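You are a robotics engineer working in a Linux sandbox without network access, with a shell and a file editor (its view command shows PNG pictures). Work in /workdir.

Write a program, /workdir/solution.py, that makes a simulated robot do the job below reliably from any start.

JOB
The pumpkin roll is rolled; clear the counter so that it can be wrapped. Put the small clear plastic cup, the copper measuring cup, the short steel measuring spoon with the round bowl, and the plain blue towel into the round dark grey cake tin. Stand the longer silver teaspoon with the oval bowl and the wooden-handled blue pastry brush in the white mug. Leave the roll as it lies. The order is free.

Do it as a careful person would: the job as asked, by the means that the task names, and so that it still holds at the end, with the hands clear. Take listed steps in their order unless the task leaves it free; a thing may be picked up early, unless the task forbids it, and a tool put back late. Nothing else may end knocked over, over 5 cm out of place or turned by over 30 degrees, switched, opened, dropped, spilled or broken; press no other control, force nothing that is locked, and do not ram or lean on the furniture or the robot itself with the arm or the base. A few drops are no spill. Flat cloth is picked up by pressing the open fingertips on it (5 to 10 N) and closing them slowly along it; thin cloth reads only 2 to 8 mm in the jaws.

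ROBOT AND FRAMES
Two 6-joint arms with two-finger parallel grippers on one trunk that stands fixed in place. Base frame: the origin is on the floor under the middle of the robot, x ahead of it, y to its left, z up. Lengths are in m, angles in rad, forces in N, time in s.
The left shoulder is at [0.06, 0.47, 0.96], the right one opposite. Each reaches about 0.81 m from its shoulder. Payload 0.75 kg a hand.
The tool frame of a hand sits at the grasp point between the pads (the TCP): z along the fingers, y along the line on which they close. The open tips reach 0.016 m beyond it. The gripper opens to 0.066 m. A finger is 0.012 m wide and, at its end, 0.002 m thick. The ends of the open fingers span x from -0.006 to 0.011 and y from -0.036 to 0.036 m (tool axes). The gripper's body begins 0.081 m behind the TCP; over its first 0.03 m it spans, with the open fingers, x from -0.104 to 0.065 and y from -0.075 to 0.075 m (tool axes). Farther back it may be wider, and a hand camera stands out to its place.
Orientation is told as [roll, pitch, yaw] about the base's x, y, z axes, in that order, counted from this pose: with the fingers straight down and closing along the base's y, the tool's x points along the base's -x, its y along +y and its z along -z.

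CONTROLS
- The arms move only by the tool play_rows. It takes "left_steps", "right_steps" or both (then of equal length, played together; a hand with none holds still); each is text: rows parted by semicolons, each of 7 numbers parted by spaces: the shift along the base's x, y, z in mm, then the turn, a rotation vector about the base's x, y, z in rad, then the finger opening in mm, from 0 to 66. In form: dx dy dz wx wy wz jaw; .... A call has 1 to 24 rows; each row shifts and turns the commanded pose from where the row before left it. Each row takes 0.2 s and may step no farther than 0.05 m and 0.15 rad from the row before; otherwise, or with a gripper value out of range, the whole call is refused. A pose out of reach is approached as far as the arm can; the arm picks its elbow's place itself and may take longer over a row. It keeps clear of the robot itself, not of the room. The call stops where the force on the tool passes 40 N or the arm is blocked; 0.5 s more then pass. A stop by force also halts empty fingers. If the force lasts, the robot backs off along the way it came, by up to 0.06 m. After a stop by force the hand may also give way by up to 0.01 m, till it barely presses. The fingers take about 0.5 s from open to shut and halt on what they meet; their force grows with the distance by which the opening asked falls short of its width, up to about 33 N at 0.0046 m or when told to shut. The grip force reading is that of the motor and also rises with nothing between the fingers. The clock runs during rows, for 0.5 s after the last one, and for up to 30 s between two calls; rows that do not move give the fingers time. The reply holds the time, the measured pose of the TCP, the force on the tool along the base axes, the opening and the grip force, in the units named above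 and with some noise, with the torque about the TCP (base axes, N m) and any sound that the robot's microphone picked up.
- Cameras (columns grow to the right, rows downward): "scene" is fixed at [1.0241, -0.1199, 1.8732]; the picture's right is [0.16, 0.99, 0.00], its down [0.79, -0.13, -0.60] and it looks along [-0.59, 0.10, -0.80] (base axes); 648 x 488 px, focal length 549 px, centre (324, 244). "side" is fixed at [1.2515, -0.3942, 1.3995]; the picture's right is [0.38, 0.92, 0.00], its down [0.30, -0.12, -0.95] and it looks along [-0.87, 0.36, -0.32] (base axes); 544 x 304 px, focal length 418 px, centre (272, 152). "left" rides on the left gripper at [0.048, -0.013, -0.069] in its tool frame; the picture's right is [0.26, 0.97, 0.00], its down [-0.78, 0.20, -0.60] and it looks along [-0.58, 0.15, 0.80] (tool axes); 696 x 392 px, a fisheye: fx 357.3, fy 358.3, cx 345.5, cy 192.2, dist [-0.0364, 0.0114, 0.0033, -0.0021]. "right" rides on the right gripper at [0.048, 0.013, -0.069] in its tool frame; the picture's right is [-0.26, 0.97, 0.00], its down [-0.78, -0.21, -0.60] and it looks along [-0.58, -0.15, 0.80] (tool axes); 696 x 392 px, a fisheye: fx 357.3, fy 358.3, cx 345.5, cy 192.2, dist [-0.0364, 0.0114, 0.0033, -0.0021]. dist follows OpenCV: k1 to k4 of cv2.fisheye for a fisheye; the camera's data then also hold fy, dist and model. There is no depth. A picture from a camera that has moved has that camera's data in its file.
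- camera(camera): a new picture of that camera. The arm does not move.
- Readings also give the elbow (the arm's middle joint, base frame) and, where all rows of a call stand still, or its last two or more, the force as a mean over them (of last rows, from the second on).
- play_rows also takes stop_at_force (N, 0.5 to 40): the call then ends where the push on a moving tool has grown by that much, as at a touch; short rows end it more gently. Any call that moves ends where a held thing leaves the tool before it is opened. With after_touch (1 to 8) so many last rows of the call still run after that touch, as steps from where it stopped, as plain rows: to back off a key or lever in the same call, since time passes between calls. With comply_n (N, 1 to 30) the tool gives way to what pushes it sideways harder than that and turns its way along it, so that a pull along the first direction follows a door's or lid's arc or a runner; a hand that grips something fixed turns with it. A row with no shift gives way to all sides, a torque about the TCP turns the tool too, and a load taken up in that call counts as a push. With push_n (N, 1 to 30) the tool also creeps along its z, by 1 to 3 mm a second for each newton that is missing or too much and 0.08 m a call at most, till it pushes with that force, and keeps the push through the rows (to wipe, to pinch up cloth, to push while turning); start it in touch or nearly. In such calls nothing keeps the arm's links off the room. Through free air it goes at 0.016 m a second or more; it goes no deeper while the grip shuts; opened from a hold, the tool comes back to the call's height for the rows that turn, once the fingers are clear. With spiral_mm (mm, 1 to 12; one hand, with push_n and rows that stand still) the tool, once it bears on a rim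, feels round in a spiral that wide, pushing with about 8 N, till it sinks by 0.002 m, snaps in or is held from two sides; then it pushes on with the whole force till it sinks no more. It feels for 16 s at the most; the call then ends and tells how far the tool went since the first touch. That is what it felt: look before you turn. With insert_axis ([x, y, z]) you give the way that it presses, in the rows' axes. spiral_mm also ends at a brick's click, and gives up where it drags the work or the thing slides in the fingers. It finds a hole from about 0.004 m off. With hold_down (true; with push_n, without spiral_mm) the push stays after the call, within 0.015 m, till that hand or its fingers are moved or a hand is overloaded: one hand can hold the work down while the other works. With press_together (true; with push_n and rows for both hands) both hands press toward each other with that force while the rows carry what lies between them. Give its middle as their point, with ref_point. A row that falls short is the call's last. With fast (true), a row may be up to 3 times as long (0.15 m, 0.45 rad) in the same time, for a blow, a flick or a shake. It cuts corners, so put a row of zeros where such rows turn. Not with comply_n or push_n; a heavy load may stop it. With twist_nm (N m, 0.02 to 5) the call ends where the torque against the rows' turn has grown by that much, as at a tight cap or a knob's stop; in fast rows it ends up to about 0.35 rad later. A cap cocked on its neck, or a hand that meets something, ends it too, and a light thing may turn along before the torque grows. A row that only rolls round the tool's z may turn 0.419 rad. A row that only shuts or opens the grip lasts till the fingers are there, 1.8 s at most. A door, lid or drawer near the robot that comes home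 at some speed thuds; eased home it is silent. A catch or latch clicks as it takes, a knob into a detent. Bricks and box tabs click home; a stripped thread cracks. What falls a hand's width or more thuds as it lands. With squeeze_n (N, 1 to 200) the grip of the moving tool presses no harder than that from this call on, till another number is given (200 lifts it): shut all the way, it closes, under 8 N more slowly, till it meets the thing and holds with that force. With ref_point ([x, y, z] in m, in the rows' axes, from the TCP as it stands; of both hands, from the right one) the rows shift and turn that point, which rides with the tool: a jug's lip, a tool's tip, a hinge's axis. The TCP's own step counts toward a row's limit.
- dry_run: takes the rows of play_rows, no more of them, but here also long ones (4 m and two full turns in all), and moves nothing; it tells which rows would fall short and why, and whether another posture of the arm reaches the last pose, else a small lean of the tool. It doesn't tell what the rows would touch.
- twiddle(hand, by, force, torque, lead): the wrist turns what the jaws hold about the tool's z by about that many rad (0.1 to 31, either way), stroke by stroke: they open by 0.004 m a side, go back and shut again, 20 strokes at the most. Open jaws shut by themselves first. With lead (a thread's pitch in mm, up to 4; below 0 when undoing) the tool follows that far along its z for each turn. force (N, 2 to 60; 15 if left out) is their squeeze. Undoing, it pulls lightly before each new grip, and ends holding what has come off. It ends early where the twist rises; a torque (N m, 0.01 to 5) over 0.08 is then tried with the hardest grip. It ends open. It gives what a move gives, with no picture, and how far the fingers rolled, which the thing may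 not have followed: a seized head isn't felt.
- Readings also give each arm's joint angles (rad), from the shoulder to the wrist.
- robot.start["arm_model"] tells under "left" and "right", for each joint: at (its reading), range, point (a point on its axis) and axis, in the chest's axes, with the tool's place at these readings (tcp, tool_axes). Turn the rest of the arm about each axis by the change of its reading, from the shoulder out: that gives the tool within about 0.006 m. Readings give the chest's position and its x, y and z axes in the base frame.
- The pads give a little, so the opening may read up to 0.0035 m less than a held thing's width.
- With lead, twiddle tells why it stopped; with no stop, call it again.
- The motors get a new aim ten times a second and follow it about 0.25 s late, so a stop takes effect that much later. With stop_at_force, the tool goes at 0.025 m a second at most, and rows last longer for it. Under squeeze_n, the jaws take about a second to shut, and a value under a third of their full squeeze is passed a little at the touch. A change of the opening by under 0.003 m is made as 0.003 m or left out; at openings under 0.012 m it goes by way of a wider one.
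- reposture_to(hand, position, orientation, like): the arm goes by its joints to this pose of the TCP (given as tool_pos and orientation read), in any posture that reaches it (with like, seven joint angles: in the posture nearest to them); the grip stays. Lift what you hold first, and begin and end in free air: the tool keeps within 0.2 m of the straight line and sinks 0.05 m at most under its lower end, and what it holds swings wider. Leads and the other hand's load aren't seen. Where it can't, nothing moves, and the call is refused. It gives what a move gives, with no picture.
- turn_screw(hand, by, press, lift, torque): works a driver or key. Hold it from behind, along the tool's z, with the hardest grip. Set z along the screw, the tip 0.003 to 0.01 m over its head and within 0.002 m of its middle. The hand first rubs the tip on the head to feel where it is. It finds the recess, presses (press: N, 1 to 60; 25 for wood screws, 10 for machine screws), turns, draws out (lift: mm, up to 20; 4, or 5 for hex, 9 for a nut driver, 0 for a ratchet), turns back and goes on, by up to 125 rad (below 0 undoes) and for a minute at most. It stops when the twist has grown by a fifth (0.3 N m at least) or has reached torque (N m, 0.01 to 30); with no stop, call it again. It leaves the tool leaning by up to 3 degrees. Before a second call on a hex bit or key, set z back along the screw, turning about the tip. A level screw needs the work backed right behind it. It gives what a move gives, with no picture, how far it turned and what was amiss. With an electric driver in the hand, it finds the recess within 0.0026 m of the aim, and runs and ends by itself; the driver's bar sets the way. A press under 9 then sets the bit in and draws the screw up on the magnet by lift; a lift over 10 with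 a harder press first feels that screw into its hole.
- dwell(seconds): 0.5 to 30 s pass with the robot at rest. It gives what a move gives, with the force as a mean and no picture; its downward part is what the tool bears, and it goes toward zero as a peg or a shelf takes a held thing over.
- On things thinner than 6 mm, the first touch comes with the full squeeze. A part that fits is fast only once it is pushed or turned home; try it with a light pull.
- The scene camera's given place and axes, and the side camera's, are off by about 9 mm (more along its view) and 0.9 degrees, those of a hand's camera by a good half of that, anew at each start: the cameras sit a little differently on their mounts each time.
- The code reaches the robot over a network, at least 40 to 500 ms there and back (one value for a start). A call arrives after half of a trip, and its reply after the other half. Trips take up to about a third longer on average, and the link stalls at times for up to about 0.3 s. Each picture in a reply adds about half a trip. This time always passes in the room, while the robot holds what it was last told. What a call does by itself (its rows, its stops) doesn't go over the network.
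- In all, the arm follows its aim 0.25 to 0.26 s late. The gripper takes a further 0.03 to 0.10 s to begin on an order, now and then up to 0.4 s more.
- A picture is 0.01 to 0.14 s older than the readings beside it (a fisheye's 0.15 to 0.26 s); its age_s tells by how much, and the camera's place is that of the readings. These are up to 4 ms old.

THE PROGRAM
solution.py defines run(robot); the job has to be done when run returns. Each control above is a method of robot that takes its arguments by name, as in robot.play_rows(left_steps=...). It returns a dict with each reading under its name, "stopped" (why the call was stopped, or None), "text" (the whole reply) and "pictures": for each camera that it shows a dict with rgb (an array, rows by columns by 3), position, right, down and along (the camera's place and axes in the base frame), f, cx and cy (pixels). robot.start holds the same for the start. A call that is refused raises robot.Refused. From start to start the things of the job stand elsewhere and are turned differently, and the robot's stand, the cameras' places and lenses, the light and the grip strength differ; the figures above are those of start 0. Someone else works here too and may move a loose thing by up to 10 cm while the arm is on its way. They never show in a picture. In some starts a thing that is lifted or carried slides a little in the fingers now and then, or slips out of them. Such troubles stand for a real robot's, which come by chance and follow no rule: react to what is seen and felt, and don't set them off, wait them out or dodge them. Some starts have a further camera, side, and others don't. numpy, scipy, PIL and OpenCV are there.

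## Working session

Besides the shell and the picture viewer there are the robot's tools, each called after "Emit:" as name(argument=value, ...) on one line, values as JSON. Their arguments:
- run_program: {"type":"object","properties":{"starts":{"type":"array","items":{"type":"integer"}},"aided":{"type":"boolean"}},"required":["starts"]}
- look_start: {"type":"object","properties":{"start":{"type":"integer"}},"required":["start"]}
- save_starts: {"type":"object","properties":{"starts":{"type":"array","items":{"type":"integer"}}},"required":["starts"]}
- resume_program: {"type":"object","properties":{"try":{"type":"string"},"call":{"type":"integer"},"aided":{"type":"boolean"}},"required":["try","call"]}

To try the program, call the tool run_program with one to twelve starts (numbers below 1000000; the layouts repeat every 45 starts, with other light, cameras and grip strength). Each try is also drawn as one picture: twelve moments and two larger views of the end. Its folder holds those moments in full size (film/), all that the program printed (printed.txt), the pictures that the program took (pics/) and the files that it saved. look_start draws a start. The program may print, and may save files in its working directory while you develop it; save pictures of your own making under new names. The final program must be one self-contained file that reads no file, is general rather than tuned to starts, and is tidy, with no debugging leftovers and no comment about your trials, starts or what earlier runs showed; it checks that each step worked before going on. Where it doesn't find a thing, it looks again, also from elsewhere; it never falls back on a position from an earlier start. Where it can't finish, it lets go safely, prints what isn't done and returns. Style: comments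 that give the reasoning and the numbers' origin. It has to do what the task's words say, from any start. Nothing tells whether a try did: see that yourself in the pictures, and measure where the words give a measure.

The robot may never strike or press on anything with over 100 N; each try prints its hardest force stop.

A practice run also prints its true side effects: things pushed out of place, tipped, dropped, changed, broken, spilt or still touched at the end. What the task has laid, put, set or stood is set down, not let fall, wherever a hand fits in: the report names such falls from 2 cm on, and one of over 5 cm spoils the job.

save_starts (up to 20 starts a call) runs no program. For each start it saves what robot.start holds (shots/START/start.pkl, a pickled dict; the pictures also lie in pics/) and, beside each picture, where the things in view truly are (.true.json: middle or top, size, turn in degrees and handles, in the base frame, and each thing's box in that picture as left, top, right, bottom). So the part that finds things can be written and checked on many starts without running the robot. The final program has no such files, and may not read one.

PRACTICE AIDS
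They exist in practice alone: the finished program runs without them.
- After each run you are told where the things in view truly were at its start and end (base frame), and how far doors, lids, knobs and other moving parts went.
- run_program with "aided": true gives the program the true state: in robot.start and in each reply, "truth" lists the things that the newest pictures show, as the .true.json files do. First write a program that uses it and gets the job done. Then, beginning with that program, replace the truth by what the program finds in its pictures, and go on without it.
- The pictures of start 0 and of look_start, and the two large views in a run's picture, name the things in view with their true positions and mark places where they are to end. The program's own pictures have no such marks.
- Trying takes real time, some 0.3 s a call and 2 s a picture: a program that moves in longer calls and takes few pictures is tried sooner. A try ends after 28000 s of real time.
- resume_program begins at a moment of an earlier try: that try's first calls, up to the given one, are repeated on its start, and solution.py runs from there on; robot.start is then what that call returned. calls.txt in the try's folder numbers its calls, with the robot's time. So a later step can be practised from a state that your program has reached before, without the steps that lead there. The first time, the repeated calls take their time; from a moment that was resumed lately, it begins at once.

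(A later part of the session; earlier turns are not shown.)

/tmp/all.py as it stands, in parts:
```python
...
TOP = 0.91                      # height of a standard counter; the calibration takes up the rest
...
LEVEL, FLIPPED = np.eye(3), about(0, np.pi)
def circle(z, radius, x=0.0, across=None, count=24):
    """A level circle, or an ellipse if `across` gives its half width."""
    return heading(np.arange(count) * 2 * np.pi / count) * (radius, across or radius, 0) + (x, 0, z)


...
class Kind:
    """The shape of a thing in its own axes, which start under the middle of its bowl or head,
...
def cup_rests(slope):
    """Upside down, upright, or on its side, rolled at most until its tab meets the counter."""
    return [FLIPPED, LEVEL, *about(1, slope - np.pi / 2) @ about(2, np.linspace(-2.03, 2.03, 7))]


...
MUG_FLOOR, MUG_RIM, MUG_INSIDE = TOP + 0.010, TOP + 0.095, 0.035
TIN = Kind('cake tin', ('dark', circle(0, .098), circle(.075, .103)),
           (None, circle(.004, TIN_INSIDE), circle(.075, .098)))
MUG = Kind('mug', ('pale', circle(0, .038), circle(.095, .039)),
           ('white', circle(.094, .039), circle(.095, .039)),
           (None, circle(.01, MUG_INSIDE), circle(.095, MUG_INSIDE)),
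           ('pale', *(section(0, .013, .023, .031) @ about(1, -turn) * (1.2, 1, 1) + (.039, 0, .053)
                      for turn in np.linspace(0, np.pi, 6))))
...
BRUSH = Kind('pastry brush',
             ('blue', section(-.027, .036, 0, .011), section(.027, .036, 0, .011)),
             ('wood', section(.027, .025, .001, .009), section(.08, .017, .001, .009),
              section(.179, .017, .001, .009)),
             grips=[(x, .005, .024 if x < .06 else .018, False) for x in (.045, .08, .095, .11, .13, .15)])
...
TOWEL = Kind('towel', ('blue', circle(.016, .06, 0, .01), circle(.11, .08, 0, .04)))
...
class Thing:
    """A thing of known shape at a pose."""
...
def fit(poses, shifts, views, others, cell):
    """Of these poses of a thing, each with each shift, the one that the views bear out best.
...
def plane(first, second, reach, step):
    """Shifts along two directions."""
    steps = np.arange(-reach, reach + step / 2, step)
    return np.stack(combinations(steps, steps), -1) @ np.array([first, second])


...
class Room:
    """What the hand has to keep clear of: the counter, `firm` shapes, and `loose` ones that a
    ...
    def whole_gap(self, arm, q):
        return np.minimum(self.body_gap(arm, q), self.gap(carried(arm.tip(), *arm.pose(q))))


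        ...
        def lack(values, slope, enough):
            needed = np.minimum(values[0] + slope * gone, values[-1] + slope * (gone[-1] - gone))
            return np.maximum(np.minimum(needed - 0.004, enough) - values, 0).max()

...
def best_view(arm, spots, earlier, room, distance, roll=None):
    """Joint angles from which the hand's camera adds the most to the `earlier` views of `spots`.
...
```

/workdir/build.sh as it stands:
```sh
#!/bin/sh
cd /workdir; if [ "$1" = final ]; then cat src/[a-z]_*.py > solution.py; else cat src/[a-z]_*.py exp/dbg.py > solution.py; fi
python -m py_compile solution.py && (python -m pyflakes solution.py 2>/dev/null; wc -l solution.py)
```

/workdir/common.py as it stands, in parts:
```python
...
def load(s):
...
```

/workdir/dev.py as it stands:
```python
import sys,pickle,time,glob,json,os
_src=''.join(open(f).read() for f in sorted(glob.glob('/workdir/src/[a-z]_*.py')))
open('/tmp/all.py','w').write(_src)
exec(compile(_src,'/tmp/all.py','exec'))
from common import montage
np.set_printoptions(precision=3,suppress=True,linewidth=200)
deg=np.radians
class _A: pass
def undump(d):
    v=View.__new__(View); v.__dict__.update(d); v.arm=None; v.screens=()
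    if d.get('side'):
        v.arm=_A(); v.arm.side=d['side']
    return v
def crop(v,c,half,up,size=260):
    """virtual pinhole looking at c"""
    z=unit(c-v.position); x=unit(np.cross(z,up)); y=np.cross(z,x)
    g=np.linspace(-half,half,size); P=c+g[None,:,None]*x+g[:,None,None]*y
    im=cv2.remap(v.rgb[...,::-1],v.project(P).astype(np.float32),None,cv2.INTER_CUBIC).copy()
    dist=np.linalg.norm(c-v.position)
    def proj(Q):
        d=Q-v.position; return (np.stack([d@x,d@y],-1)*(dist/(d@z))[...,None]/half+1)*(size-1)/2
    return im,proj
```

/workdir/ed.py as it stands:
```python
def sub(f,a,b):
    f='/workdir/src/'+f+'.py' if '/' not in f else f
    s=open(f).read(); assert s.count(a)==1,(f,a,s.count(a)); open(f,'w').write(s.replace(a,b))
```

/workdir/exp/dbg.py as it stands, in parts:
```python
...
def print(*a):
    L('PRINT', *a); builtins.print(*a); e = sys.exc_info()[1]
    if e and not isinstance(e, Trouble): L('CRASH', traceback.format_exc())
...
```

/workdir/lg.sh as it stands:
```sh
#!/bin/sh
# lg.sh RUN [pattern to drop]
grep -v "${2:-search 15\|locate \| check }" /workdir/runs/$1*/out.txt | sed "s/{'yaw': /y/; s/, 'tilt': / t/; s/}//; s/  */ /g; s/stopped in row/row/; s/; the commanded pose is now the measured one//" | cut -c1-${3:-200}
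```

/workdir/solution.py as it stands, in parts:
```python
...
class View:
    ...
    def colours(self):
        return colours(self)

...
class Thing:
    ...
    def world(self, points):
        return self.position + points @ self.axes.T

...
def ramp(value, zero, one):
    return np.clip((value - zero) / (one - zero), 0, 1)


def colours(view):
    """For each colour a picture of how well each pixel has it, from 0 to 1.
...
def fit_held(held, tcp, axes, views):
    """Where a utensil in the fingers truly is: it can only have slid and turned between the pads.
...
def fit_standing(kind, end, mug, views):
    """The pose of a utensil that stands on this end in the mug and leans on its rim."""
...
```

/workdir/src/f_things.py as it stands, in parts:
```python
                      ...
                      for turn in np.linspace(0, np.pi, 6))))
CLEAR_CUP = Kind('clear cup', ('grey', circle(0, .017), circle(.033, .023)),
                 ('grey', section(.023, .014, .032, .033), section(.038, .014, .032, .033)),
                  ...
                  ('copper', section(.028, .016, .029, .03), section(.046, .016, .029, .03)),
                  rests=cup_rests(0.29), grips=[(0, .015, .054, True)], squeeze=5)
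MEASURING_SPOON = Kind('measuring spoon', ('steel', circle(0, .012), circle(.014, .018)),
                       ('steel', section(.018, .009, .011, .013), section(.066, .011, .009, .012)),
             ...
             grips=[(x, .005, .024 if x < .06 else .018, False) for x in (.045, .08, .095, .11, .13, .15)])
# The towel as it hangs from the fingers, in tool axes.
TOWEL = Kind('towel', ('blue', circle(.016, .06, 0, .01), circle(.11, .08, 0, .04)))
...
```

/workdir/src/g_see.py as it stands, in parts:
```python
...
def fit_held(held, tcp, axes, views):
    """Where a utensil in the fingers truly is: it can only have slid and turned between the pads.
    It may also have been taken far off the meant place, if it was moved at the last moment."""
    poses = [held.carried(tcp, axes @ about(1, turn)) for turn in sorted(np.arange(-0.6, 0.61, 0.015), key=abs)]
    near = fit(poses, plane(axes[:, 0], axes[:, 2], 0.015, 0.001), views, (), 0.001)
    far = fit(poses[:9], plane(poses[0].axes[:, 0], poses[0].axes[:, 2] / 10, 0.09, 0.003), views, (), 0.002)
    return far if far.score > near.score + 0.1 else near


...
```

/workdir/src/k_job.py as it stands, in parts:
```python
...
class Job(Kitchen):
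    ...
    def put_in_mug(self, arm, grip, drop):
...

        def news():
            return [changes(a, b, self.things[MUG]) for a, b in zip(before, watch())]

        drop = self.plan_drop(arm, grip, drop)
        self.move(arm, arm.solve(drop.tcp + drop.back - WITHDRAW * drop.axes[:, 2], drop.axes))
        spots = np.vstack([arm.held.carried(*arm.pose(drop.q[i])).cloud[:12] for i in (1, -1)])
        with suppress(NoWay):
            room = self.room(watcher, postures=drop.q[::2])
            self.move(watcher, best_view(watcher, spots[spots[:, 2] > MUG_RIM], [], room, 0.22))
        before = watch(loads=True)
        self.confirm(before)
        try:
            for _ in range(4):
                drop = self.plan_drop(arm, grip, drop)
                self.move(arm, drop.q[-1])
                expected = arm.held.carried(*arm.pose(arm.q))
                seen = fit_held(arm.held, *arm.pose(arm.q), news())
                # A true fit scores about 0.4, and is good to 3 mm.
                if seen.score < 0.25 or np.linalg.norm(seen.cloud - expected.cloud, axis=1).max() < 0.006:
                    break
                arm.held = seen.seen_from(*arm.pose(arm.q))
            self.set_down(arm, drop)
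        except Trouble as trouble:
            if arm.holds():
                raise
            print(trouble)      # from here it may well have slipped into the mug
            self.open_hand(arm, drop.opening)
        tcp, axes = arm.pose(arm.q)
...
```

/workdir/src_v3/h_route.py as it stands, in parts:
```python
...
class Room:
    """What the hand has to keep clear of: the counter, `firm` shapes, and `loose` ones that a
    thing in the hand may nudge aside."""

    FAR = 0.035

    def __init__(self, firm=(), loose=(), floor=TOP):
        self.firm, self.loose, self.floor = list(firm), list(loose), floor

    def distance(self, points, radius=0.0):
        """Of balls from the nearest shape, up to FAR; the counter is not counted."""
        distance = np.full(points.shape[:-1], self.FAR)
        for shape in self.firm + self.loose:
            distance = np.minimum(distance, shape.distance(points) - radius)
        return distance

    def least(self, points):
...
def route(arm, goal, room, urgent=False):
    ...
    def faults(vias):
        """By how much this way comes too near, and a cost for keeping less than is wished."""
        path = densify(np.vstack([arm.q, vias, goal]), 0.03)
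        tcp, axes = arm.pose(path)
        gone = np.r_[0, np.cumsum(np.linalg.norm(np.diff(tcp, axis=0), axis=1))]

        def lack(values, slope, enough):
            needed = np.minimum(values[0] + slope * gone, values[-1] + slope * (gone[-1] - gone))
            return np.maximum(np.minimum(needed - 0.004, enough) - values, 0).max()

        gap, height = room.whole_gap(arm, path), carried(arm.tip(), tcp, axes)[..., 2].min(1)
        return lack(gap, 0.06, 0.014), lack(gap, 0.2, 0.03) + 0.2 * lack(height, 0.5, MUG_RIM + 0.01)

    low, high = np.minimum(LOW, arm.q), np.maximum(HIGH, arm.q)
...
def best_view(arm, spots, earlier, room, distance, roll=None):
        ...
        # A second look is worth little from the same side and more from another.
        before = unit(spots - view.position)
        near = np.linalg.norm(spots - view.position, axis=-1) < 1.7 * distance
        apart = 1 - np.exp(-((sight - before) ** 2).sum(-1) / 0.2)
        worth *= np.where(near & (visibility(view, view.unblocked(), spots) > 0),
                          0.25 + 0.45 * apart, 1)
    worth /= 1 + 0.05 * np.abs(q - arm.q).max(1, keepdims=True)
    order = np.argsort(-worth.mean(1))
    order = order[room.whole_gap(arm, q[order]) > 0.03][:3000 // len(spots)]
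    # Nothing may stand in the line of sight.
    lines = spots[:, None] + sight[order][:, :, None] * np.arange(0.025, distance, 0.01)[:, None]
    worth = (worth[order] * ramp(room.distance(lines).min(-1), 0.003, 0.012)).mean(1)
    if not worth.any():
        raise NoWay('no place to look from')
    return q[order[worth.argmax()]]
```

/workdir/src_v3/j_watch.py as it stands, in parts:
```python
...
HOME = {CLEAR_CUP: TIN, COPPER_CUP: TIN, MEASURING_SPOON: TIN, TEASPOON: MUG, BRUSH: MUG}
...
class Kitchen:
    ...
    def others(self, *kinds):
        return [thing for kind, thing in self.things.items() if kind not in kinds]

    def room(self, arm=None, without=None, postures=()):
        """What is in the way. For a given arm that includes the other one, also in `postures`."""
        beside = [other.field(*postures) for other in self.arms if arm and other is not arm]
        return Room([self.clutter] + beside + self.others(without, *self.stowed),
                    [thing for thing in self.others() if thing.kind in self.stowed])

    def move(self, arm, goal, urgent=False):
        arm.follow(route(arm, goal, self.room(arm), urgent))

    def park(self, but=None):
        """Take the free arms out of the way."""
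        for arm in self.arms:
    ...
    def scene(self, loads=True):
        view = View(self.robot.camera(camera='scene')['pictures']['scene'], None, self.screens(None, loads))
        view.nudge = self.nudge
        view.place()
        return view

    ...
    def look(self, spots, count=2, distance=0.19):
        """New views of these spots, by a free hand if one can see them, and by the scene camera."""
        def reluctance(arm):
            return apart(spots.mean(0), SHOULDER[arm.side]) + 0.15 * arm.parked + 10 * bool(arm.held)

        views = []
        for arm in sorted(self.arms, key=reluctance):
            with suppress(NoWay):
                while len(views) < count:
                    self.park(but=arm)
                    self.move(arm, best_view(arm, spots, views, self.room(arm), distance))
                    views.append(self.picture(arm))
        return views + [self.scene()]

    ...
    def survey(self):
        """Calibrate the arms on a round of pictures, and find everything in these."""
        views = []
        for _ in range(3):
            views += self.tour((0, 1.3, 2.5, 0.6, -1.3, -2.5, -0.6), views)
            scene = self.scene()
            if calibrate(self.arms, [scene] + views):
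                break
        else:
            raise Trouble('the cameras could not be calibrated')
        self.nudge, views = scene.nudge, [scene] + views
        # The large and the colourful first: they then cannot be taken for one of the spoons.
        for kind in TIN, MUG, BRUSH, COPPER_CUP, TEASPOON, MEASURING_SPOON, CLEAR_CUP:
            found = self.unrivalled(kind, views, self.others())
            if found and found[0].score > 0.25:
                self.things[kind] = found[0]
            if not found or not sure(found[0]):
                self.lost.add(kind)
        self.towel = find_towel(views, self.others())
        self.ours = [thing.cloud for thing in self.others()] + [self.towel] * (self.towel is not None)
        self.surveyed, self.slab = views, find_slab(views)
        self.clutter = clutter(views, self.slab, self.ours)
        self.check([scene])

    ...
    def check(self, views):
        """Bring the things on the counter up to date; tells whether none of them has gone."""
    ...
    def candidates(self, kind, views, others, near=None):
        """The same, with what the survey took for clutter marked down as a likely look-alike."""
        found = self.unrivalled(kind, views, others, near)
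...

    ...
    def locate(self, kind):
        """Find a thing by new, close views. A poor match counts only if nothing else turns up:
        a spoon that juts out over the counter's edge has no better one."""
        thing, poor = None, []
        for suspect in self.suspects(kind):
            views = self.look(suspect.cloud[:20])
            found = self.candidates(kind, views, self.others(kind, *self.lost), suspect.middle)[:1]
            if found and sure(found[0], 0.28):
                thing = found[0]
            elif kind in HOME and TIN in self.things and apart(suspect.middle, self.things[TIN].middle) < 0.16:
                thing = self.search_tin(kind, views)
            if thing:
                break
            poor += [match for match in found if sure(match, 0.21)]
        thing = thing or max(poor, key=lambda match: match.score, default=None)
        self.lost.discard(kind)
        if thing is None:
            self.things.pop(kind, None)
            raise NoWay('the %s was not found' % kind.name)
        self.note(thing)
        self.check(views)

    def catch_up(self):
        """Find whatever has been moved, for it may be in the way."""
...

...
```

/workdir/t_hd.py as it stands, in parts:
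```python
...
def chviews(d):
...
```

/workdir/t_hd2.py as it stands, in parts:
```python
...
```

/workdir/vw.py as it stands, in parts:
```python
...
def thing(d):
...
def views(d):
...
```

```bash
cd /workdir && cat t_col.py | head -30; cat t_hd.py | head -30; grep -n "floor" src/*.py | grep -v "'floor'" | head; ./lg.sh 022_start12 'search \|locate ' 170 | tail -32
```

```text
from dev import *
def undump2(d):
    v=undump(d)
    if v.arm:
        v.arm.pose=lambda q,t=d['tool']: t
    return v
def truth_thing(name,t):
    kind={'cake tin':TIN,'mug':MUG,'steel measuring spoon':MEASURING_SPOON,'teaspoon':TEASPOON,'pastry brush':BRUSH,'copper measuring cup':COPPER_CUP,'small clear cup':CLEAR_CUP}[name]
    c=np.array(t['centre']); yaw=deg(t['yaw']); rest=0
    if kind in(TEASPOON,BRUSH): yaw+=np.pi
    if kind is CLEAR_CUP: yaw=deg(82)+np.pi; rest=3; return Thing.lying(kind,c,yaw,rest)
    mid=(kind.cloud[:,0].max()+kind.cloud[:,0].min())/2
    return Thing.lying(kind,c-mid*heading(yaw),yaw,rest)
NAMES=['cake tin','mug','small clear cup','copper measuring cup','steel measuring spoon','teaspoon','pastry brush']
RUNS=['runs/011_start3','runs/011_start4','runs/012_start1','runs/012_start5','runs/012_start8','runs/012_start11']
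if __name__=='__main__':
  ims=[]
  for r in RUNS[1:5]:
    D=pickle.load(open(r+'/data.pkl','rb'))
    for d in [D['scene2'],D['close'][2],D['close'][6],D['close'][10]]:
        v=undump2(d); rgb=blur(v.rgb.astype(np.float32),.7)+4
        w=np.log(rgb[...,0]/rgb[...,2]); 
        im=cv2.applyColorMap(np.clip((w+.4)/1.6*255,0,255).astype(np.uint8),cv2.COLORMAP_TURBO)
        ims.append(cv2.resize(im[-392:],None,fx=.65,fy=.65,interpolation=cv2.INTER_AREA))
  montage(ims,4)
from vw import *
import time
def pic(d,n): return cv2.imread(sorted((f for f in glob.glob(d['dir']+'/pics/*.png') if '/000_' not in f),key=lambda f:int(f.split('/')[-1].split('_')[0]))[n-1])[...,::-1].copy()
def chviews(d):
    out=[]
    for v in views(d):
        b=copy.copy(v); b.rgb=pic(d,v.before); out.append(changes(b,v,thing(d['things']['mug'])))
    return out
if __name__=='__main__':
  for r in '017_start2 017_start6 017_start7 017_start9 018_start10 018_start19 018_start29 019_start15 019_start34 019_start35 019_start36'.split():
    for d in loadrun(r):
        if d['tag']=='held':
            a=[a for a in d['arms'].values() if a['held']][0]; h=thing(a['held']); tcp,axes=a['pose']; V=chviews(d); f=thing(d['fit']); o='%s %s %d'%(r[4:],h.kind.name[:4],len(V)); t0=time.time()
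            for s in 0,.03,-.04,.07:
                g=fit_held(h.shifted(h.axes[:,0]*s),tcp,axes,V); o+=' | %.2f/%.1f err %d'%(g.score,g.seen,1000*np.linalg.norm(g.cloud-f.cloud,axis=1).max())
            print(o,'%.1fs'%((time.time()-t0)/4),flush=True)
src/g_see.py:30:    # floor 0.35, -1; the robot's grey trunk -0.5 to -0.3.
src/g_see.py:146:    """What shows through the tin's mouth. Against its dark, smooth floor grey is whatever is
src/g_see.py:258:    """The map of the counter's extent. Colour does not tell it from a floor that shines, but only
src/g_see.py:273:    through which no camera sees bare counter or, beyond its edge, the dark floor."""
src/g_see.py:284:        floor = beyond(view.position + rays * (TOP - view.position[2]) / np.minimum(rays[..., 2:], -0.01))
src/h_route.py:10:    def __init__(self, firm=(), loose=(), floor=TOP):
src/h_route.py:11:        self.firm, self.loose, self.floor = list(firm), list(loose), floor
src/h_route.py:26:        return np.minimum(self.distance(points, radius), points[..., 2] - radius - self.floor).min(-1)
src/i_plan.py:135:    """Ways to set a held thing down on the floor of the tin, one for each row of choices."""
src/i_plan.py:157:    """Ways to stand a held utensil on the floor of the mug, one for each row of choices."""
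[210 407s] check 2 cake :0.36/0.33/1 mug:0.37/0.43/0 pastr:0.38/0.53/3
[212 412s] reach miss [-1.2 0.3 2.9] turn [ 0.1 -0.2 0.3] F [-1.9 0.2 6.7]
[213 413s] shut opening 21.3 grip 22.6
[214 415s] lifted opening 21.3
[214 415s] drop tilt 67 roll -10 cost 5.4 open 40 [ 661. -139.6 1037.1] lean 23 end -1
[217 423s] check 1 cake :0.36/0.33/1 mug:0.37/0.43/1
[217 423s] drop tilt 67 roll -9 cost 5.6 open 40 [ 659.5 -136.5 1037.2] lean 23 end -1
[219 426s] in hand pastry brush [ 657.7 -154.4 1197.1] sc 0.32 seen 0.16 shift [17.5 0. 21.3] turn [-0. -6.9 -0. ] TRUE@219 [ 655. -139. 1120.] y-164.0 t112 0s
[219 426s] drop tilt 73 roll -9 cost 5.8 open 40 [ 641.4 -136. 1027.7] lean 23 end -1
[221 428s] in hand pastry brush [ 644.7 -160.5 1199.9] sc 0.30 seen 0.16 shift [ 7. 0. 10.2] turn [-0. -4.3 0. ] TRUE@221 [ 639. -143. 1120.] y-167.0 t118 0s
[221 428s] drop tilt 74 roll -12 cost 5.7 open 40 [ 638.3 -129. 1025.7] lean 21 end -1
[223 430s] in hand pastry brush [ 630.9 -151.7 1193.8] sc 0.26 seen 0.26 shift [-1.7 -0. -7.4] turn [-0. 2.6 0. ] TRUE@223 [ 637. -134. 1114.] y-172.0 t119 0s
[223 430s] drop tilt 74 roll -11 cost 5.9 open 40 [ 640.5 -131.1 1022.7] lean 23 end -1
[225 433s] in hand pastry brush [ 629.2 -154.1 1193.1] sc 0.27 seen 0.20 shift [-0. -0. -1.1] turn [-0. 0.9 -0. ] TRUE@225 [ 636. -137. 1113.] y-170.0 t119 0s
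[227 437s] reach miss [-1. 1.2 6.7] turn [-0.1 -0.7 0.3] F [-10.1 -9.8 6.2]
[227 437s] let go at opening 21.3
[231 443s] standing pastry brush [ 749.2 -183.2 1088.3] sc 0.25 seen 0.42 az 317 foot 0 [ 735. -170.7 1035.3] TRUE@231 [ 661. -129. 1022.] y-179.0 t137 0s
[231 443s] === audit
[241 464s] === towel
[247 478s] towel (array([536.4, 512.1, 910. ]), 290.0) [0.519, 0.51, 0.912]
[247 478s] check 2 cake :0.34/0.33/1 mug:0.01/0.39/8
[295 576s] PRINT the mug was not found
[295 576s] take the towel left tilt 0 roll 0 cost 0.2 open 66 [536.1 512.1 936. ]
[301 590s] check 2 cake :0.39/0.90/3
[301 590s] towel lies True
[307 609s] lower the towel into the tin left tilt 14 roll -14 cost 0.7 open 35 [514.1 298.9 970.1]
[310 616s] check 1 cake :0.29/0.25/3
[312 622s] reach miss [-1. 0.7 0.1] turn [ 0.1 0.1 -0.2] F [ 2. -2. 7.6]
[312 622s] let go at opening 4.6
[319 630s] towel (array([471.9, 308.7, 985. ]), 92.28) [0.507, 0.303, 0.942]
[320 634s] PRINT The counter is cleared.
[320 634s] done cpu 74
```

```bash
cd /workdir && ./build.sh && time python t_hd2.py
```

```text
2151 solution.py
017_start2  teas 206 2 views  exp sc 0.31 err [ 2.  2. -1.] | fit sc 0.43 seen 0.88 err [3. 3. 3.]  moved 4
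017_start2  past 264 2 views  exp sc 0.54 err [ 1.  0. -2.] | fit sc 0.55 seen 0.85 err [ 1.  0. -2.]  moved 2
017_start6  teas 265 1 views  exp sc 0.21 err [-5. -3. -1.] | fit sc 0.31 seen 0.41 err [-7. -1. -6.]  moved 8
017_start6  teas 267 1 views  exp sc 0.28 err [-7.  1. -6.] | fit sc 0.30 seen 0.39 err [-5. -1. -1.]  moved 6
017_start6  past 295 1 views  exp sc 0.36 err [-6. -1. -1.] | fit sc 0.39 seen 0.30 err [-5.  1. -2.]  moved 2
017_start7  teas 202 2 views  exp sc 0.38 err [-1.  1. -1.] | fit sc 0.39 seen 0.88 err [-1.  1. -1.]  moved 0
017_start7  past 237 2 views  exp sc 0.34 err [-3.  1. -1.] | fit sc 0.40 seen 0.63 err [-4.  1. -6.]  moved 7
017_start7  past 241 2 views  exp sc 0.38 err [-4.  2. -6.] | fit sc 0.39 seen 0.64 err [-2.  1. -5.]  moved 3
017_start9  past 206 1 views  exp sc 0.31 err [-0. -3. -0.] | fit sc 0.33 seen 0.37 err [ 1. -4. -0.]  moved 3
018_start10 teas 238 2 views  exp sc 0.24 err [ 0. -1.  2.] | fit sc 0.39 seen 0.97 err [-2. -1.  1.]  moved 4
018_start10 past 270 1 views  exp sc 0.37 err [-0.  0. -3.] | fit sc 0.42 seen 0.32 err [-2. -1.  2.]  moved 6
018_start19 teas 285 1 views  exp sc 0.29 err [-4.  3. -2.] | fit sc 0.35 seen 0.16 err [-3.  4. -9.]  moved 10
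018_start19 teas 287 1 views  exp sc 0.28 err [ -4.   4. -11.] | fit sc 0.30 seen 0.18 err [-3.  5. -8.]  moved 3
018_start19 past 376 1 views  exp sc 0.28 err [-5.  2. -5.] | fit sc 0.29 seen 0.24 err [-11.   9. -17.]  moved 15
018_start19 past 418 1 views  exp sc 0.32 err [-5.  1. -4.] | fit sc 0.33 seen 0.21 err [-5.  1. -4.]  moved 2
018_start29 teas 208 1 views  exp sc 0.34 err [ 1.  1. -1.] | fit sc 0.34 seen 0.31 err [6. 6. 9.]  moved 12
018_start29 teas 210 1 views  exp sc 0.16 err [8. 7. 9.] | fit sc 0.36 seen 0.28 err [10.  9.  5.]  moved 18
018_start29 teas 212 1 views  exp sc 0.19 err [ 9. 10.  8.] | fit sc 0.30 seen 0.39 err [4. 5. 0.]  moved 13
018_start29 teas 214 1 views  exp sc 0.31 err [ 4.  4. -0.] | fit sc 0.36 seen 0.34 err [5. 6. 5.]  moved 6
018_start29 past 242 1 views  exp sc 0.41 err [ 1. -0. -1.] | fit sc 0.42 seen 0.36 err [ 2. -0. -1.]  moved 2
019_start15 teas 205 1 views  exp sc 0.11 err [ 6. -2. -2.] | fit sc 0.23 seen 0.35 err [ 3. -1.  2.]  moved 8
019_start15 past 250 1 views  exp sc 0.41 err [ 4. -0. -1.] | fit sc 0.41 seen 0.29 err [ 4. -0. -1.]  moved 0
019_start34 teas 199 2 views  exp sc 0.09 err [7. 4. 2.] | fit sc 0.30 seen 1.04 err [3. 4. 2.]  moved 7
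019_start34 teas 203 2 views  exp sc 0.31 err [3. 4. 3.] | fit sc 0.31 seen 1.15 err [3. 4. 2.]  moved 2
019_start34 past 242 2 views  exp sc 0.42 err [ 3.  3. -0.] | fit sc 0.42 seen 0.80 err [ 3.  3. -0.]  moved 0
019_start35 teas 163 2 views  exp sc 0.24 err [ 4. -2.  2.] | fit sc 0.43 seen 0.94 err [ 1. -1.  1.]  moved 4
019_start35 past 199 2 views  exp sc 0.35 err [ 0. -2.  2.] | fit sc 0.48 seen 0.95 err [ 0. -3. -1.]  moved 5
019_start36 teas 197 2 views  exp sc 0.36 err [3. 6. 1.] | fit sc 0.41 seen 0.71 err [3. 6. 1.]  moved 2
019_start36 past 236 2 views  exp sc 0.45 err [ 4.  4. -2.] | fit sc 0.47 seen 0.86 err [ 3.  4. -1.]  moved 2
020_start13 teas 178 1 views  exp sc 0.40 err [ 6.  4. -1.] | fit sc 0.50 seen 0.46 err [7. 3. 0.]  moved 6
020_start13 past 205 1 views  exp sc 0.29 err [ 4.  5. -1.] | fit sc 0.30 seen 0.28 err [ 5.  8. -4.]  moved 6
020_start13 past 207 1 views  exp sc 0.28 err [ 5.  8. -4.] | fit sc 0.30 seen 0.30 err [ 3.  5. -3.]  moved 6
020_start13 past 209 1 views  exp sc 0.39 err [ 3.  6. -4.] | fit sc 0.40 seen 0.29 err [ 3.  6. -2.]  moved 2
020_start14 teas 161 2 views  exp sc 0.37 err [ 2. -1. -2.] | fit sc 0.37 seen 0.96 err [ 2. -1. -2.]  moved 0
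020_start14 past 199 2 views  exp sc 0.45 err [ 2.  1. -2.] | fit sc 0.47 seen 0.66 err [ 2.  1. -1.]  moved 1
020_start16 teas 203 2 views  exp sc 0.24 err [ 6.  5. -2.] | fit sc 0.38 seen 0.92 err [ 4.  3. -1.]  moved 4
020_start16 past 237 2 views  exp sc 0.28 err [5. 2. 1.] | fit sc 0.47 seen 0.81 err [ 7.  1. -2.]  moved 7
020_start16 past 241 2 views  exp sc 0.33 err [ 7.  1. -3.] | fit sc 0.47 seen 0.80 err [ 6.  2. -1.]  moved 5
020_start17 teas 194 2 views  exp sc 0.27 err [11.  4.  1.] | fit sc 0.35 seen 1.18 err [11.  3. -1.]  moved 3
020_start17 past 225 1 views  exp sc 0.29 err [12.  2.  2.] | fit sc 0.42 seen 0.49 err [ 9.  1. -2.]  moved 4
020_start22 teas 183 1 views  exp sc 0.16 err [1. 3. 0.] | fit sc 0.22 seen 0.22 err [-2. -5. -4.]  moved 10
020_start22 past 211 1 views  exp sc 0.32 err [-1.  1. -2.] | fit sc 0.34 seen 0.25 err [ 1.  1. -2.]  moved 1
020_start6  teas 243 1 views  exp sc 0.33 err [-5. -1. -3.] | fit sc 0.32 seen 0.39 err [-5. -2. -5.]  moved 5
020_start6  past 270 1 views  exp sc 0.38 err [-6. -3. -0.] | fit sc 0.52 seen 0.39 err [-6. -1.  2.]  moved 4
022_start11 teas 198 2 views  exp sc 0.21 err [ 7. -2.  0.] | fit sc 0.52 seen 1.04 err [ 3. -1. -1.]  moved 9
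022_start11 teas 202 2 views  exp sc 0.44 err [ 4. -0. -2.] | fit sc 0.46 seen 1.02 err [ 4. -1.  0.]  moved 2
022_start11 past 241 2 views  exp sc 0.40 err [ 2. -1.  4.] | fit sc 0.44 seen 1.03 err [ 2. -2.  2.]  moved 4
022_start12 teas 192 1 views  exp sc 0.39 err [ 7. -3.  1.] | fit sc 0.46 seen 0.39 err [ 7. -4.  4.]  moved 5
022_start12 past 219 1 views  exp sc 0.22 err [ 6. -3. -1.] | fit sc 0.32 seen 0.16 err [23. -5.  5.]  moved 31
022_start12 past 221 1 views  exp sc 0.28 err [23. -6.  6.] | fit sc 0.30 seen 0.16 err [29. -7.  8.]  moved 14
022_start12 past 223 1 views  exp sc 0.25 err [28. -9.  9.] | fit sc 0.26 seen 0.26 err [23. -9. 10.]  moved 9
022_start12 past 225 1 views  exp sc 0.27 err [24. -7. 11.] | fit sc 0.27 seen 0.20 err [24. -8. 11.]  moved 2
022_start3  teas 182 2 views  exp sc 0.40 err [ 7. -0.  2.] | fit sc 0.47 seen 1.09 err [7. 0. 3.]  moved 2
022_start3  past 219 2 views  exp sc 0.54 err [ 6.  1. -1.] | fit sc 0.59 seen 0.59 err [ 6.  1. -1.]  moved 2
022_start4  teas 179 2 views  exp sc 0.38 err [ 2. -3.  0.] | fit sc 0.40 seen 0.99 err [ 2. -3.  1.]  moved 2
022_start4  past 215 2 views  exp sc 0.33 err [-2. -2.  2.] | fit sc 0.53 seen 1.09 err [-2. -3.  3.]  moved 6
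022_start5  teas 162 2 views  exp sc 0.23 err [5. 7. 1.] | fit sc 0.40 seen 0.70 err [ 3.  4. -1.]  moved 4
022_start5  past 199 2 views  exp sc 0.40 err [5. 1. 0.] | fit sc 0.46 seen 0.72 err [ 3.  4. -5.]  moved 8
022_start5  past 203 2 views  exp sc 0.34 err [ 5.  4. -6.] | fit sc 0.40 seen 0.77 err [ 4.  4. -3.]  moved 4
022_start8  teas 241 2 views  exp sc 0.38 err [-2. -7.  1.] | fit sc 0.41 seen 0.84 err [-1. -7.  2.]  moved 5
022_start8  past 273 1 views  exp sc 0.34 err [-2. -7. -1.] | fit sc 0.36 seen 0.34 err [-3. -7.  2.]  moved 3
real	0m25.811s
user	0m25.405s
sys	0m0.628s
```

```bash
cd /workdir && cat ed.py && cp -r src src_v4 && python - <<'E'
from ed import sub
sub('g_see','''    near = fit(poses, plane(axes[:, 0], axes[:, 2], 0.015, 0.001), views, (), 0.001)
    far = fit(poses[:9], plane(poses[0].axes[:, 0], poses[0].axes[:, 2] / 10, 0.09, 0.003), views, (), 0.002)
    return far if far.score > near.score + 0.1 else near
''','''    best = fit(poses[:1], np.zeros((1, 3)), views, (), 0.001)
    near = fit(poses, plane(axes[:, 0], axes[:, 2], 0.015, 0.001), views, (), 0.001)
    far = fit(poses[:9], plane(best.axes[:, 0], best.axes[:, 2] / 10, 0.09, 0.003), views, (), 0.002)
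    for other in near, far:
        # A true fit scores about 0.4. The less there is to see, the more a chance fit can gain.
        if other.score > 0.25 and (other.score - best.score) * other.seen > 0.06:
            best = other
    return best
''')
sub('k_job','''                # A true fit scores about 0.4, and is good to 3 mm.
                if seen.score < 0.25 or np.linalg.norm(seen.cloud - expected.cloud, axis=1).max() < 0.006:
''','''                if np.linalg.norm(seen.cloud - expected.cloud, axis=1).max() < 0.006:   # twice the fit's error
''')
sub('k_job','''        with suppress(NoWay):
            room = self.room(watcher, postures=drop.q[::2])
            self.move(watcher, best_view(watcher, spots[spots[:, 2] > MUG_RIM], [], room, 0.22))
''','''        room = self.room(watcher, postures=drop.q[::2])
        for distance in 0.22, 0.32:
            with suppress(NoWay):
                self.move(watcher, best_view(watcher, spots[spots[:, 2] > MUG_RIM], [], room, distance))
                break
''')
sub('h_route','''    """What the hand has to keep clear of: the counter, `firm` shapes, and `loose` ones that a
    thing in the hand may nudge aside."""

    FAR = 0.035

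    def __init__(self, firm=(), loose=(), floor=TOP):
        self.firm, self.loose, self.floor = list(firm), list(loose), floor
''','''    """What the hand has to keep clear of: the counter, `firm` shapes, and `loose` ones that a
    thing in the hand may nudge aside. It enters `shunned` ones only where it has to."""

    FAR = 0.035

    def __init__(self, firm=(), loose=(), shunned=()):
        self.firm, self.loose, self.shunned = list(firm), list(loose), list(shunned)
''')
sub('h_route','points[..., 2] - radius - self.floor','points[..., 2] - radius - TOP')
sub('h_route','''        return lack(gap, 0.06, 0.014), lack(gap, 0.2, 0.03) + 0.2 * lack(height, 0.5, MUG_RIM + 0.01)
''','''        cost = lack(gap, 0.2, 0.03) + 0.2 * lack(height, 0.5, MUG_RIM + 0.01)
        if room.shunned:
            cost += lack(Room(room.shunned).whole_gap(arm, path), 0.2, 0.02)
        return lack(gap, 0.06, 0.014), cost
''')
sub('h_route','''    order = order[room.whole_gap(arm, q[order]) > 0.03][:3000 // len(spots)]
''','''    order = order[Room(room.firm + room.shunned, room.loose).whole_gap(arm, q[order]) > 0.03]
    order = order[:3000 // len(spots)]
''')
sub('f_things','''# The towel as it hangs''','''# The space above the mug in which the brush's handle may be, whichever way it leans.
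SWAY = Kind('sway', (None, circle(.095, .04), circle(.21, .09), circle(.215, .001)))
# The towel as it hangs''')
sub('f_things','''                  rests=cup_rests(0.29), grips=[(0, .015, .054, True)], squeeze=5)
''','''                  rests=cup_rests(0.29), grips=[(0, .015, .054, True)], squeeze=5)
''')
sub('f_things','''CLEAR_CUP = Kind(''','''# The cups are squeezed lightly: plastic gives, and a hard grip pushes a tapered wall out of the pads.
CLEAR_CUP = Kind(''')
sub('j_watch','''        return Room([self.clutter] + beside + self.others(without, *self.stowed),
                    [thing for thing in self.others() if thing.kind in self.stowed])
''','''        return Room([self.clutter] + beside + self.others(without, *self.stowed),
                    [thing for thing in self.others() if thing.kind in self.stowed], self.sway())

    def sway(self):
        """The standing brush is a long lever on the mug, and may have swung round since it was seen."""
        stands = MUG in self.things and BRUSH in self.stowed | self.lost
        return [Thing(SWAY, self.things[MUG].position, LEVEL)] * stands if stands else []
''')
sub('j_watch','''        stands = MUG in self.things and BRUSH in self.stowed | self.lost
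        return [Thing(SWAY, self.things[MUG].position, LEVEL)] * stands if stands else []
''','''        if MUG in self.things and BRUSH in self.stowed | self.lost:
            return [Thing(SWAY, self.things[MUG].position, LEVEL)]
        return []
''')
sub('j_watch','''            self.things.pop(kind, None)
            raise NoWay''','''            gone = {kind} | {inside for inside in self.stowed if HOME.get(inside, TIN) is kind}
            self.things = {other.kind: other for other in self.others(*gone)}
            self.stowed -= gone
            raise NoWay''')
sub('k_job','''        scene = self.scene()
        for kind in self.stowed - {TOWEL}:
            for suspect in self.candidates(kind, [scene], self.others())[:1]:
''','''        scene = self.scene()
        self.check([scene])
        self.catch_up()
        for kind in self.stowed - {TOWEL}:
            for suspect in self.candidates(kind, [scene], self.others() + self.sway())[:1]:
''')
E
grep -n "def catch_up" -A8 src/j_watch.py; ./build.sh
```

```text
def sub(f,a,b):
    f='/workdir/src/'+f+'.py' if '/' not in f else f
    s=open(f).read(); assert s.count(a)==1,(f,a,s.count(a)); open(f,'w').write(s.replace(a,b))
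229:    def catch_up(self):
230-        """Find whatever has been moved, for it may be in the way."""
231-        for kind in sorted(self.lost, key=lambda kind: -kind.radius):
232-            try:
233-                self.locate(kind)
234-            except Trouble as trouble:
235-                print(trouble)
236-
237-    def home(self, kind):
2174 solution.py
```

```bash
cd /workdir && cat > t_st3.py <<'E'
from t_hd import *
import solution as S
runs=sorted(d[5:] for d in glob.glob('runs/0*') if int(d[5:8])>=17 and os.path.exists(d+'/data.pkl'))
if sys.argv[1:]: runs=sys.argv[1:]
ends=lambda t: t.world(np.array([[t.kind.span[0],0,.005],[t.kind.span[1],0,.005]]))
def tinted(d,lo,hi):
    out=[]
    for v,p in zip(chviews(d),views(d)):
        c=v.colours['steel']; w=p.colours['warmth']; v.colours=dict(steel=c,wood=c*ramp(w,lo,hi),blue=c*ramp(w,-.2,-.4)); out.append(v)
    return out
for r in runs:
    for d in pickle.load(open('runs/'+r+'/data.pkl','rb')):
        d['dir']='/workdir/runs/'+r
        if d['tag'] in('standing','held') and d['fit']['kind']=='pastry brush':
            mug=thing(d['things']['mug']); old=thing(d['fit']); end=1 if ends(old)[0,2]<ends(old)[1,2] else -1
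            tr=d['truth']['pastry brush']; c=np.array(tr['centre']); o='%-11s %3d %s end %2d'%(r,d['n'],d['tag'][:4],end)
            if d['tag']=='standing' and end<0: continue
            for V in chviews(d),tinted(d,-.05,.1),tinted(d,-.15,.05):
                if d['tag']=='standing': f=fit_standing(BRUSH,mug,V)
                else:
                    a=[a for a in d['arms'].values() if a['held']][0]; f=fit_held(thing(a['held']),*a['pose'],V)
                o+=' | %.2f %.2f %s'%(f.score,f.seen,((ends(f).mean(0)-c)*1000).round())
            print(o,flush=True)
E
time python t_st3.py
```

```text
017_start2  264 held end -1 | 0.54 0.87 [ 1.  0. -2.] | 0.51 0.87 [ 1.  0. -2.] | 0.52 0.87 [ 1.  0. -2.]
017_start6  295 held end -1 | 0.36 0.30 [-6. -1. -1.] | 0.38 0.30 [-6. -1. -1.] | 0.38 0.30 [-6. -1. -1.]
017_start7  237 held end -1 | 0.34 0.61 [-3.  1. -1.] | 0.31 0.61 [-3.  1. -1.] | 0.31 0.61 [-3.  1. -1.]
017_start7  241 held end -1 | 0.38 0.62 [-4.  2. -6.] | 0.32 0.62 [-4.  2. -6.] | 0.33 0.62 [-4.  2. -6.]
017_start9  206 held end -1 | 0.31 0.38 [-0. -3. -0.] | 0.28 0.38 [-0. -3. -0.] | 0.29 0.38 [-0. -3. -0.]
018_start10 270 held end -1 | 0.37 0.32 [-0.  0. -3.] | 0.36 0.32 [-0.  0. -3.] | 0.37 0.32 [-0.  0. -3.]
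018_start19 376 held end -1 | 0.28 0.24 [-5.  2. -5.] | 0.32 0.24 [-5.  2. -5.] | 0.34 0.24 [-5.  2. -5.]
018_start19 418 held end -1 | 0.32 0.21 [-5.  1. -4.] | 0.32 0.21 [-5.  1. -4.] | 0.34 0.21 [-5.  1. -4.]
018_start29 242 held end -1 | 0.41 0.35 [ 1. -0. -1.] | 0.40 0.35 [ 1. -0. -1.] | 0.41 0.35 [ 1. -0. -1.]
019_start15 250 held end -1 | 0.41 0.29 [ 4. -0. -1.] | 0.37 0.29 [ 4. -0. -1.] | 0.38 0.29 [ 4. -0. -1.]
019_start34 242 held end -1 | 0.42 0.81 [ 3.  3. -0.] | 0.42 0.81 [ 3.  3. -0.] | 0.44 0.81 [ 3.  3. -0.]
019_start35 199 held end -1 | 0.48 0.95 [ 0. -3. -1.] | 0.45 0.95 [ 0. -3. -1.] | 0.46 0.95 [ 0. -3. -1.]
019_start36 236 held end -1 | 0.45 0.87 [ 4.  4. -2.] | 0.35 0.87 [ 4.  4. -2.] | 0.37 0.87 [ 4.  4. -2.]
020_start13 205 held end -1 | 0.29 0.29 [ 4.  5. -1.] | 0.29 0.29 [ 4.  5. -1.] | 0.30 0.29 [ 4.  5. -1.]
020_start13 207 held end -1 | 0.28 0.29 [ 5.  8. -4.] | 0.25 0.29 [ 5.  8. -4.] | 0.26 0.29 [ 5.  8. -4.]
020_start13 209 held end -1 | 0.39 0.29 [ 3.  6. -4.] | 0.37 0.29 [ 3.  6. -4.] | 0.38 0.29 [ 3.  6. -4.]
020_start14 199 held end -1 | 0.45 0.67 [ 2.  1. -2.] | 0.42 0.67 [ 2.  1. -2.] | 0.43 0.67 [ 2.  1. -2.]
020_start16 237 held end -1 | 0.47 0.81 [ 7.  1. -2.] | 0.46 0.81 [ 7.  1. -2.] | 0.47 0.81 [ 7.  1. -2.]
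020_start16 241 held end -1 | 0.47 0.80 [ 6.  2. -1.] | 0.47 0.80 [ 7.  1. -3.] | 0.48 0.80 [ 7.  1. -3.]
020_start17 225 held end -1 | 0.42 0.49 [ 9.  1. -2.] | 0.25 0.49 [12.  2.  2.] | 0.27 0.49 [12.  2.  2.]
020_start22 211 held end -1 | 0.32 0.25 [-1.  1. -2.] | 0.29 0.25 [-1.  1. -2.] | 0.30 0.25 [-1.  1. -2.]
020_start6  270 held end -1 | 0.38 0.39 [-6. -3. -0.] | 0.34 0.39 [-6. -3. -0.] | 0.34 0.39 [-6. -3. -0.]
022_start11 241 held end  1 | 0.40 1.03 [ 2. -1.  4.] | 0.41 1.03 [ 2. -1.  4.] | 0.43 1.03 [ 2. -1.  4.]
022_start11 249 stan end  1 | 0.19 0.43 [ 0. -8. -1.] | 0.31 0.45 [ 2. -1.  0.] | 0.35 0.45 [ 1. -2.  0.]
022_start12 219 held end -1 | 0.22 0.17 [ 6. -3. -1.] | 0.24 0.17 [ 6. -3. -1.] | 0.23 0.17 [ 6. -3. -1.]
022_start12 221 held end -1 | 0.28 0.16 [23. -6.  6.] | 0.24 0.16 [23. -6.  6.] | 0.25 0.16 [23. -6.  6.]
022_start12 223 held end -1 | 0.25 0.27 [28. -9.  9.] | 0.22 0.27 [28. -9.  9.] | 0.21 0.27 [28. -9.  9.]
022_start12 225 held end -1 | 0.27 0.21 [24. -7. 11.] | 0.25 0.21 [24. -7. 11.] | 0.24 0.21 [24. -7. 11.]
022_start3  219 held end -1 | 0.54 0.61 [ 6.  1. -1.] | 0.48 0.61 [ 6.  1. -1.] | 0.51 0.61 [ 6.  1. -1.]
022_start4  215 held end  1 | 0.53 1.09 [-2. -3.  3.] | 0.50 1.09 [-2. -3.  3.] | 0.53 1.09 [-2. -3.  3.]
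022_start4  223 stan end  1 | 0.22 0.90 [12.  4. -3.] | 0.33 0.84 [ 21.   8. -18.] | 0.34 0.87 [ 20.  10. -15.]
022_start5  199 held end -1 | 0.40 0.74 [5. 1. 0.] | 0.38 0.74 [5. 1. 0.] | 0.39 0.74 [5. 1. 0.]
022_start5  203 held end -1 | 0.34 0.75 [ 5.  4. -6.] | 0.38 0.75 [ 5.  4. -6.] | 0.39 0.75 [ 5.  4. -6.]
022_start8  273 held end -1 | 0.34 0.34 [-2. -7. -1.] | 0.31 0.34 [-2. -7. -1.] | 0.30 0.34 [-2. -7. -1.]
real	0m58.275s
user	0m57.781s
sys	0m1.100s
```

```bash
cd /workdir && python - <<'E'
from ed import sub
sub('g_see','''    """The later of two views from one place, with every colour standing for what has changed.
    Polished steel has no colour of its own in the air or in the mug, but it does show this way."""''','''    """The later of two views from one place, with its colours standing for what has changed.
    Polished steel has no colour of its own in the air or in the mug, but it does show this way."""''')
sub('g_see','''    view.colours = dict.fromkeys(after.colours, ramp(np.abs(ratio).max(-1), 0.05, 0.25))
''','''    changed, warmth = ramp(np.abs(ratio).max(-1), 0.05, 0.25), after.colours['warmth']
    view.colours = {'steel': changed, 'wood': changed * ramp(warmth, -0.15, 0.05),
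                    'blue': changed * ramp(warmth, -0.2, -0.4)}
''')
E
./build.sh; cat t_x.py; python t_x.py 022_start4 'pastry brush'
```

```text
2176 solution.py
from vw import *
D=loadrun(sys.argv[1]); ims=[]
for d in D:
    if d['tag'] in('held','standing') and d['fit']['kind']==sys.argv[2]:
        h=held(d); f=thing(d['fit']); tr=d['truth'].get(sys.argv[2])
        c=lambda t: (t.world(np.array([[t.kind.span[0],0,.005],[t.kind.span[1],0,.005]]))*1000).round()
        print(d['n'],d['tag'],'exp',None if h is None else (c(h).mean(0),c(h).tolist()),'fit',c(f).mean(0),c(f).tolist(),'true',{k:v for k,v in tr.items() if k not in('name','box')})
        for v in views(d): ims.append(tile(v,f.cloud.mean(0),.16,[f,h],400,label='%s %d %s'%(d['tag'],d['n'],v.side)))
sheet(ims,3)
215 held exp (array([ 568. ,  -57.5, 1125.5]), [[576.0, -63.0, 1023.0], [560.0, -52.0, 1228.0]]) fit [ 568.5  -58.5 1126. ] [[578.0, -68.0, 1024.0], [559.0, -49.0, 1228.0]] true {'centre': [0.57, -0.055, 1.123], 'size': [0.206, 0.036, 0.011], 'yaw': -44.0, 'tilt': 97, 'foot_top_z': [1.019, 1.226], 'handles': [[0.567, -0.052, 1.161]], 'n': 215}
223 standing exp None fit [ 587.  -54. 1017.] [[573.0, -86.0, 920.0], [601.0, -22.0, 1114.0]] true {'centre': [0.575, -0.058, 1.02], 'size': [0.206, 0.036, 0.011], 'yaw': -62.0, 'tilt': 100, 'foot_top_z': [0.917, 1.122], 'handles': [[0.573, -0.053, 1.058]], 'n': 223}
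```

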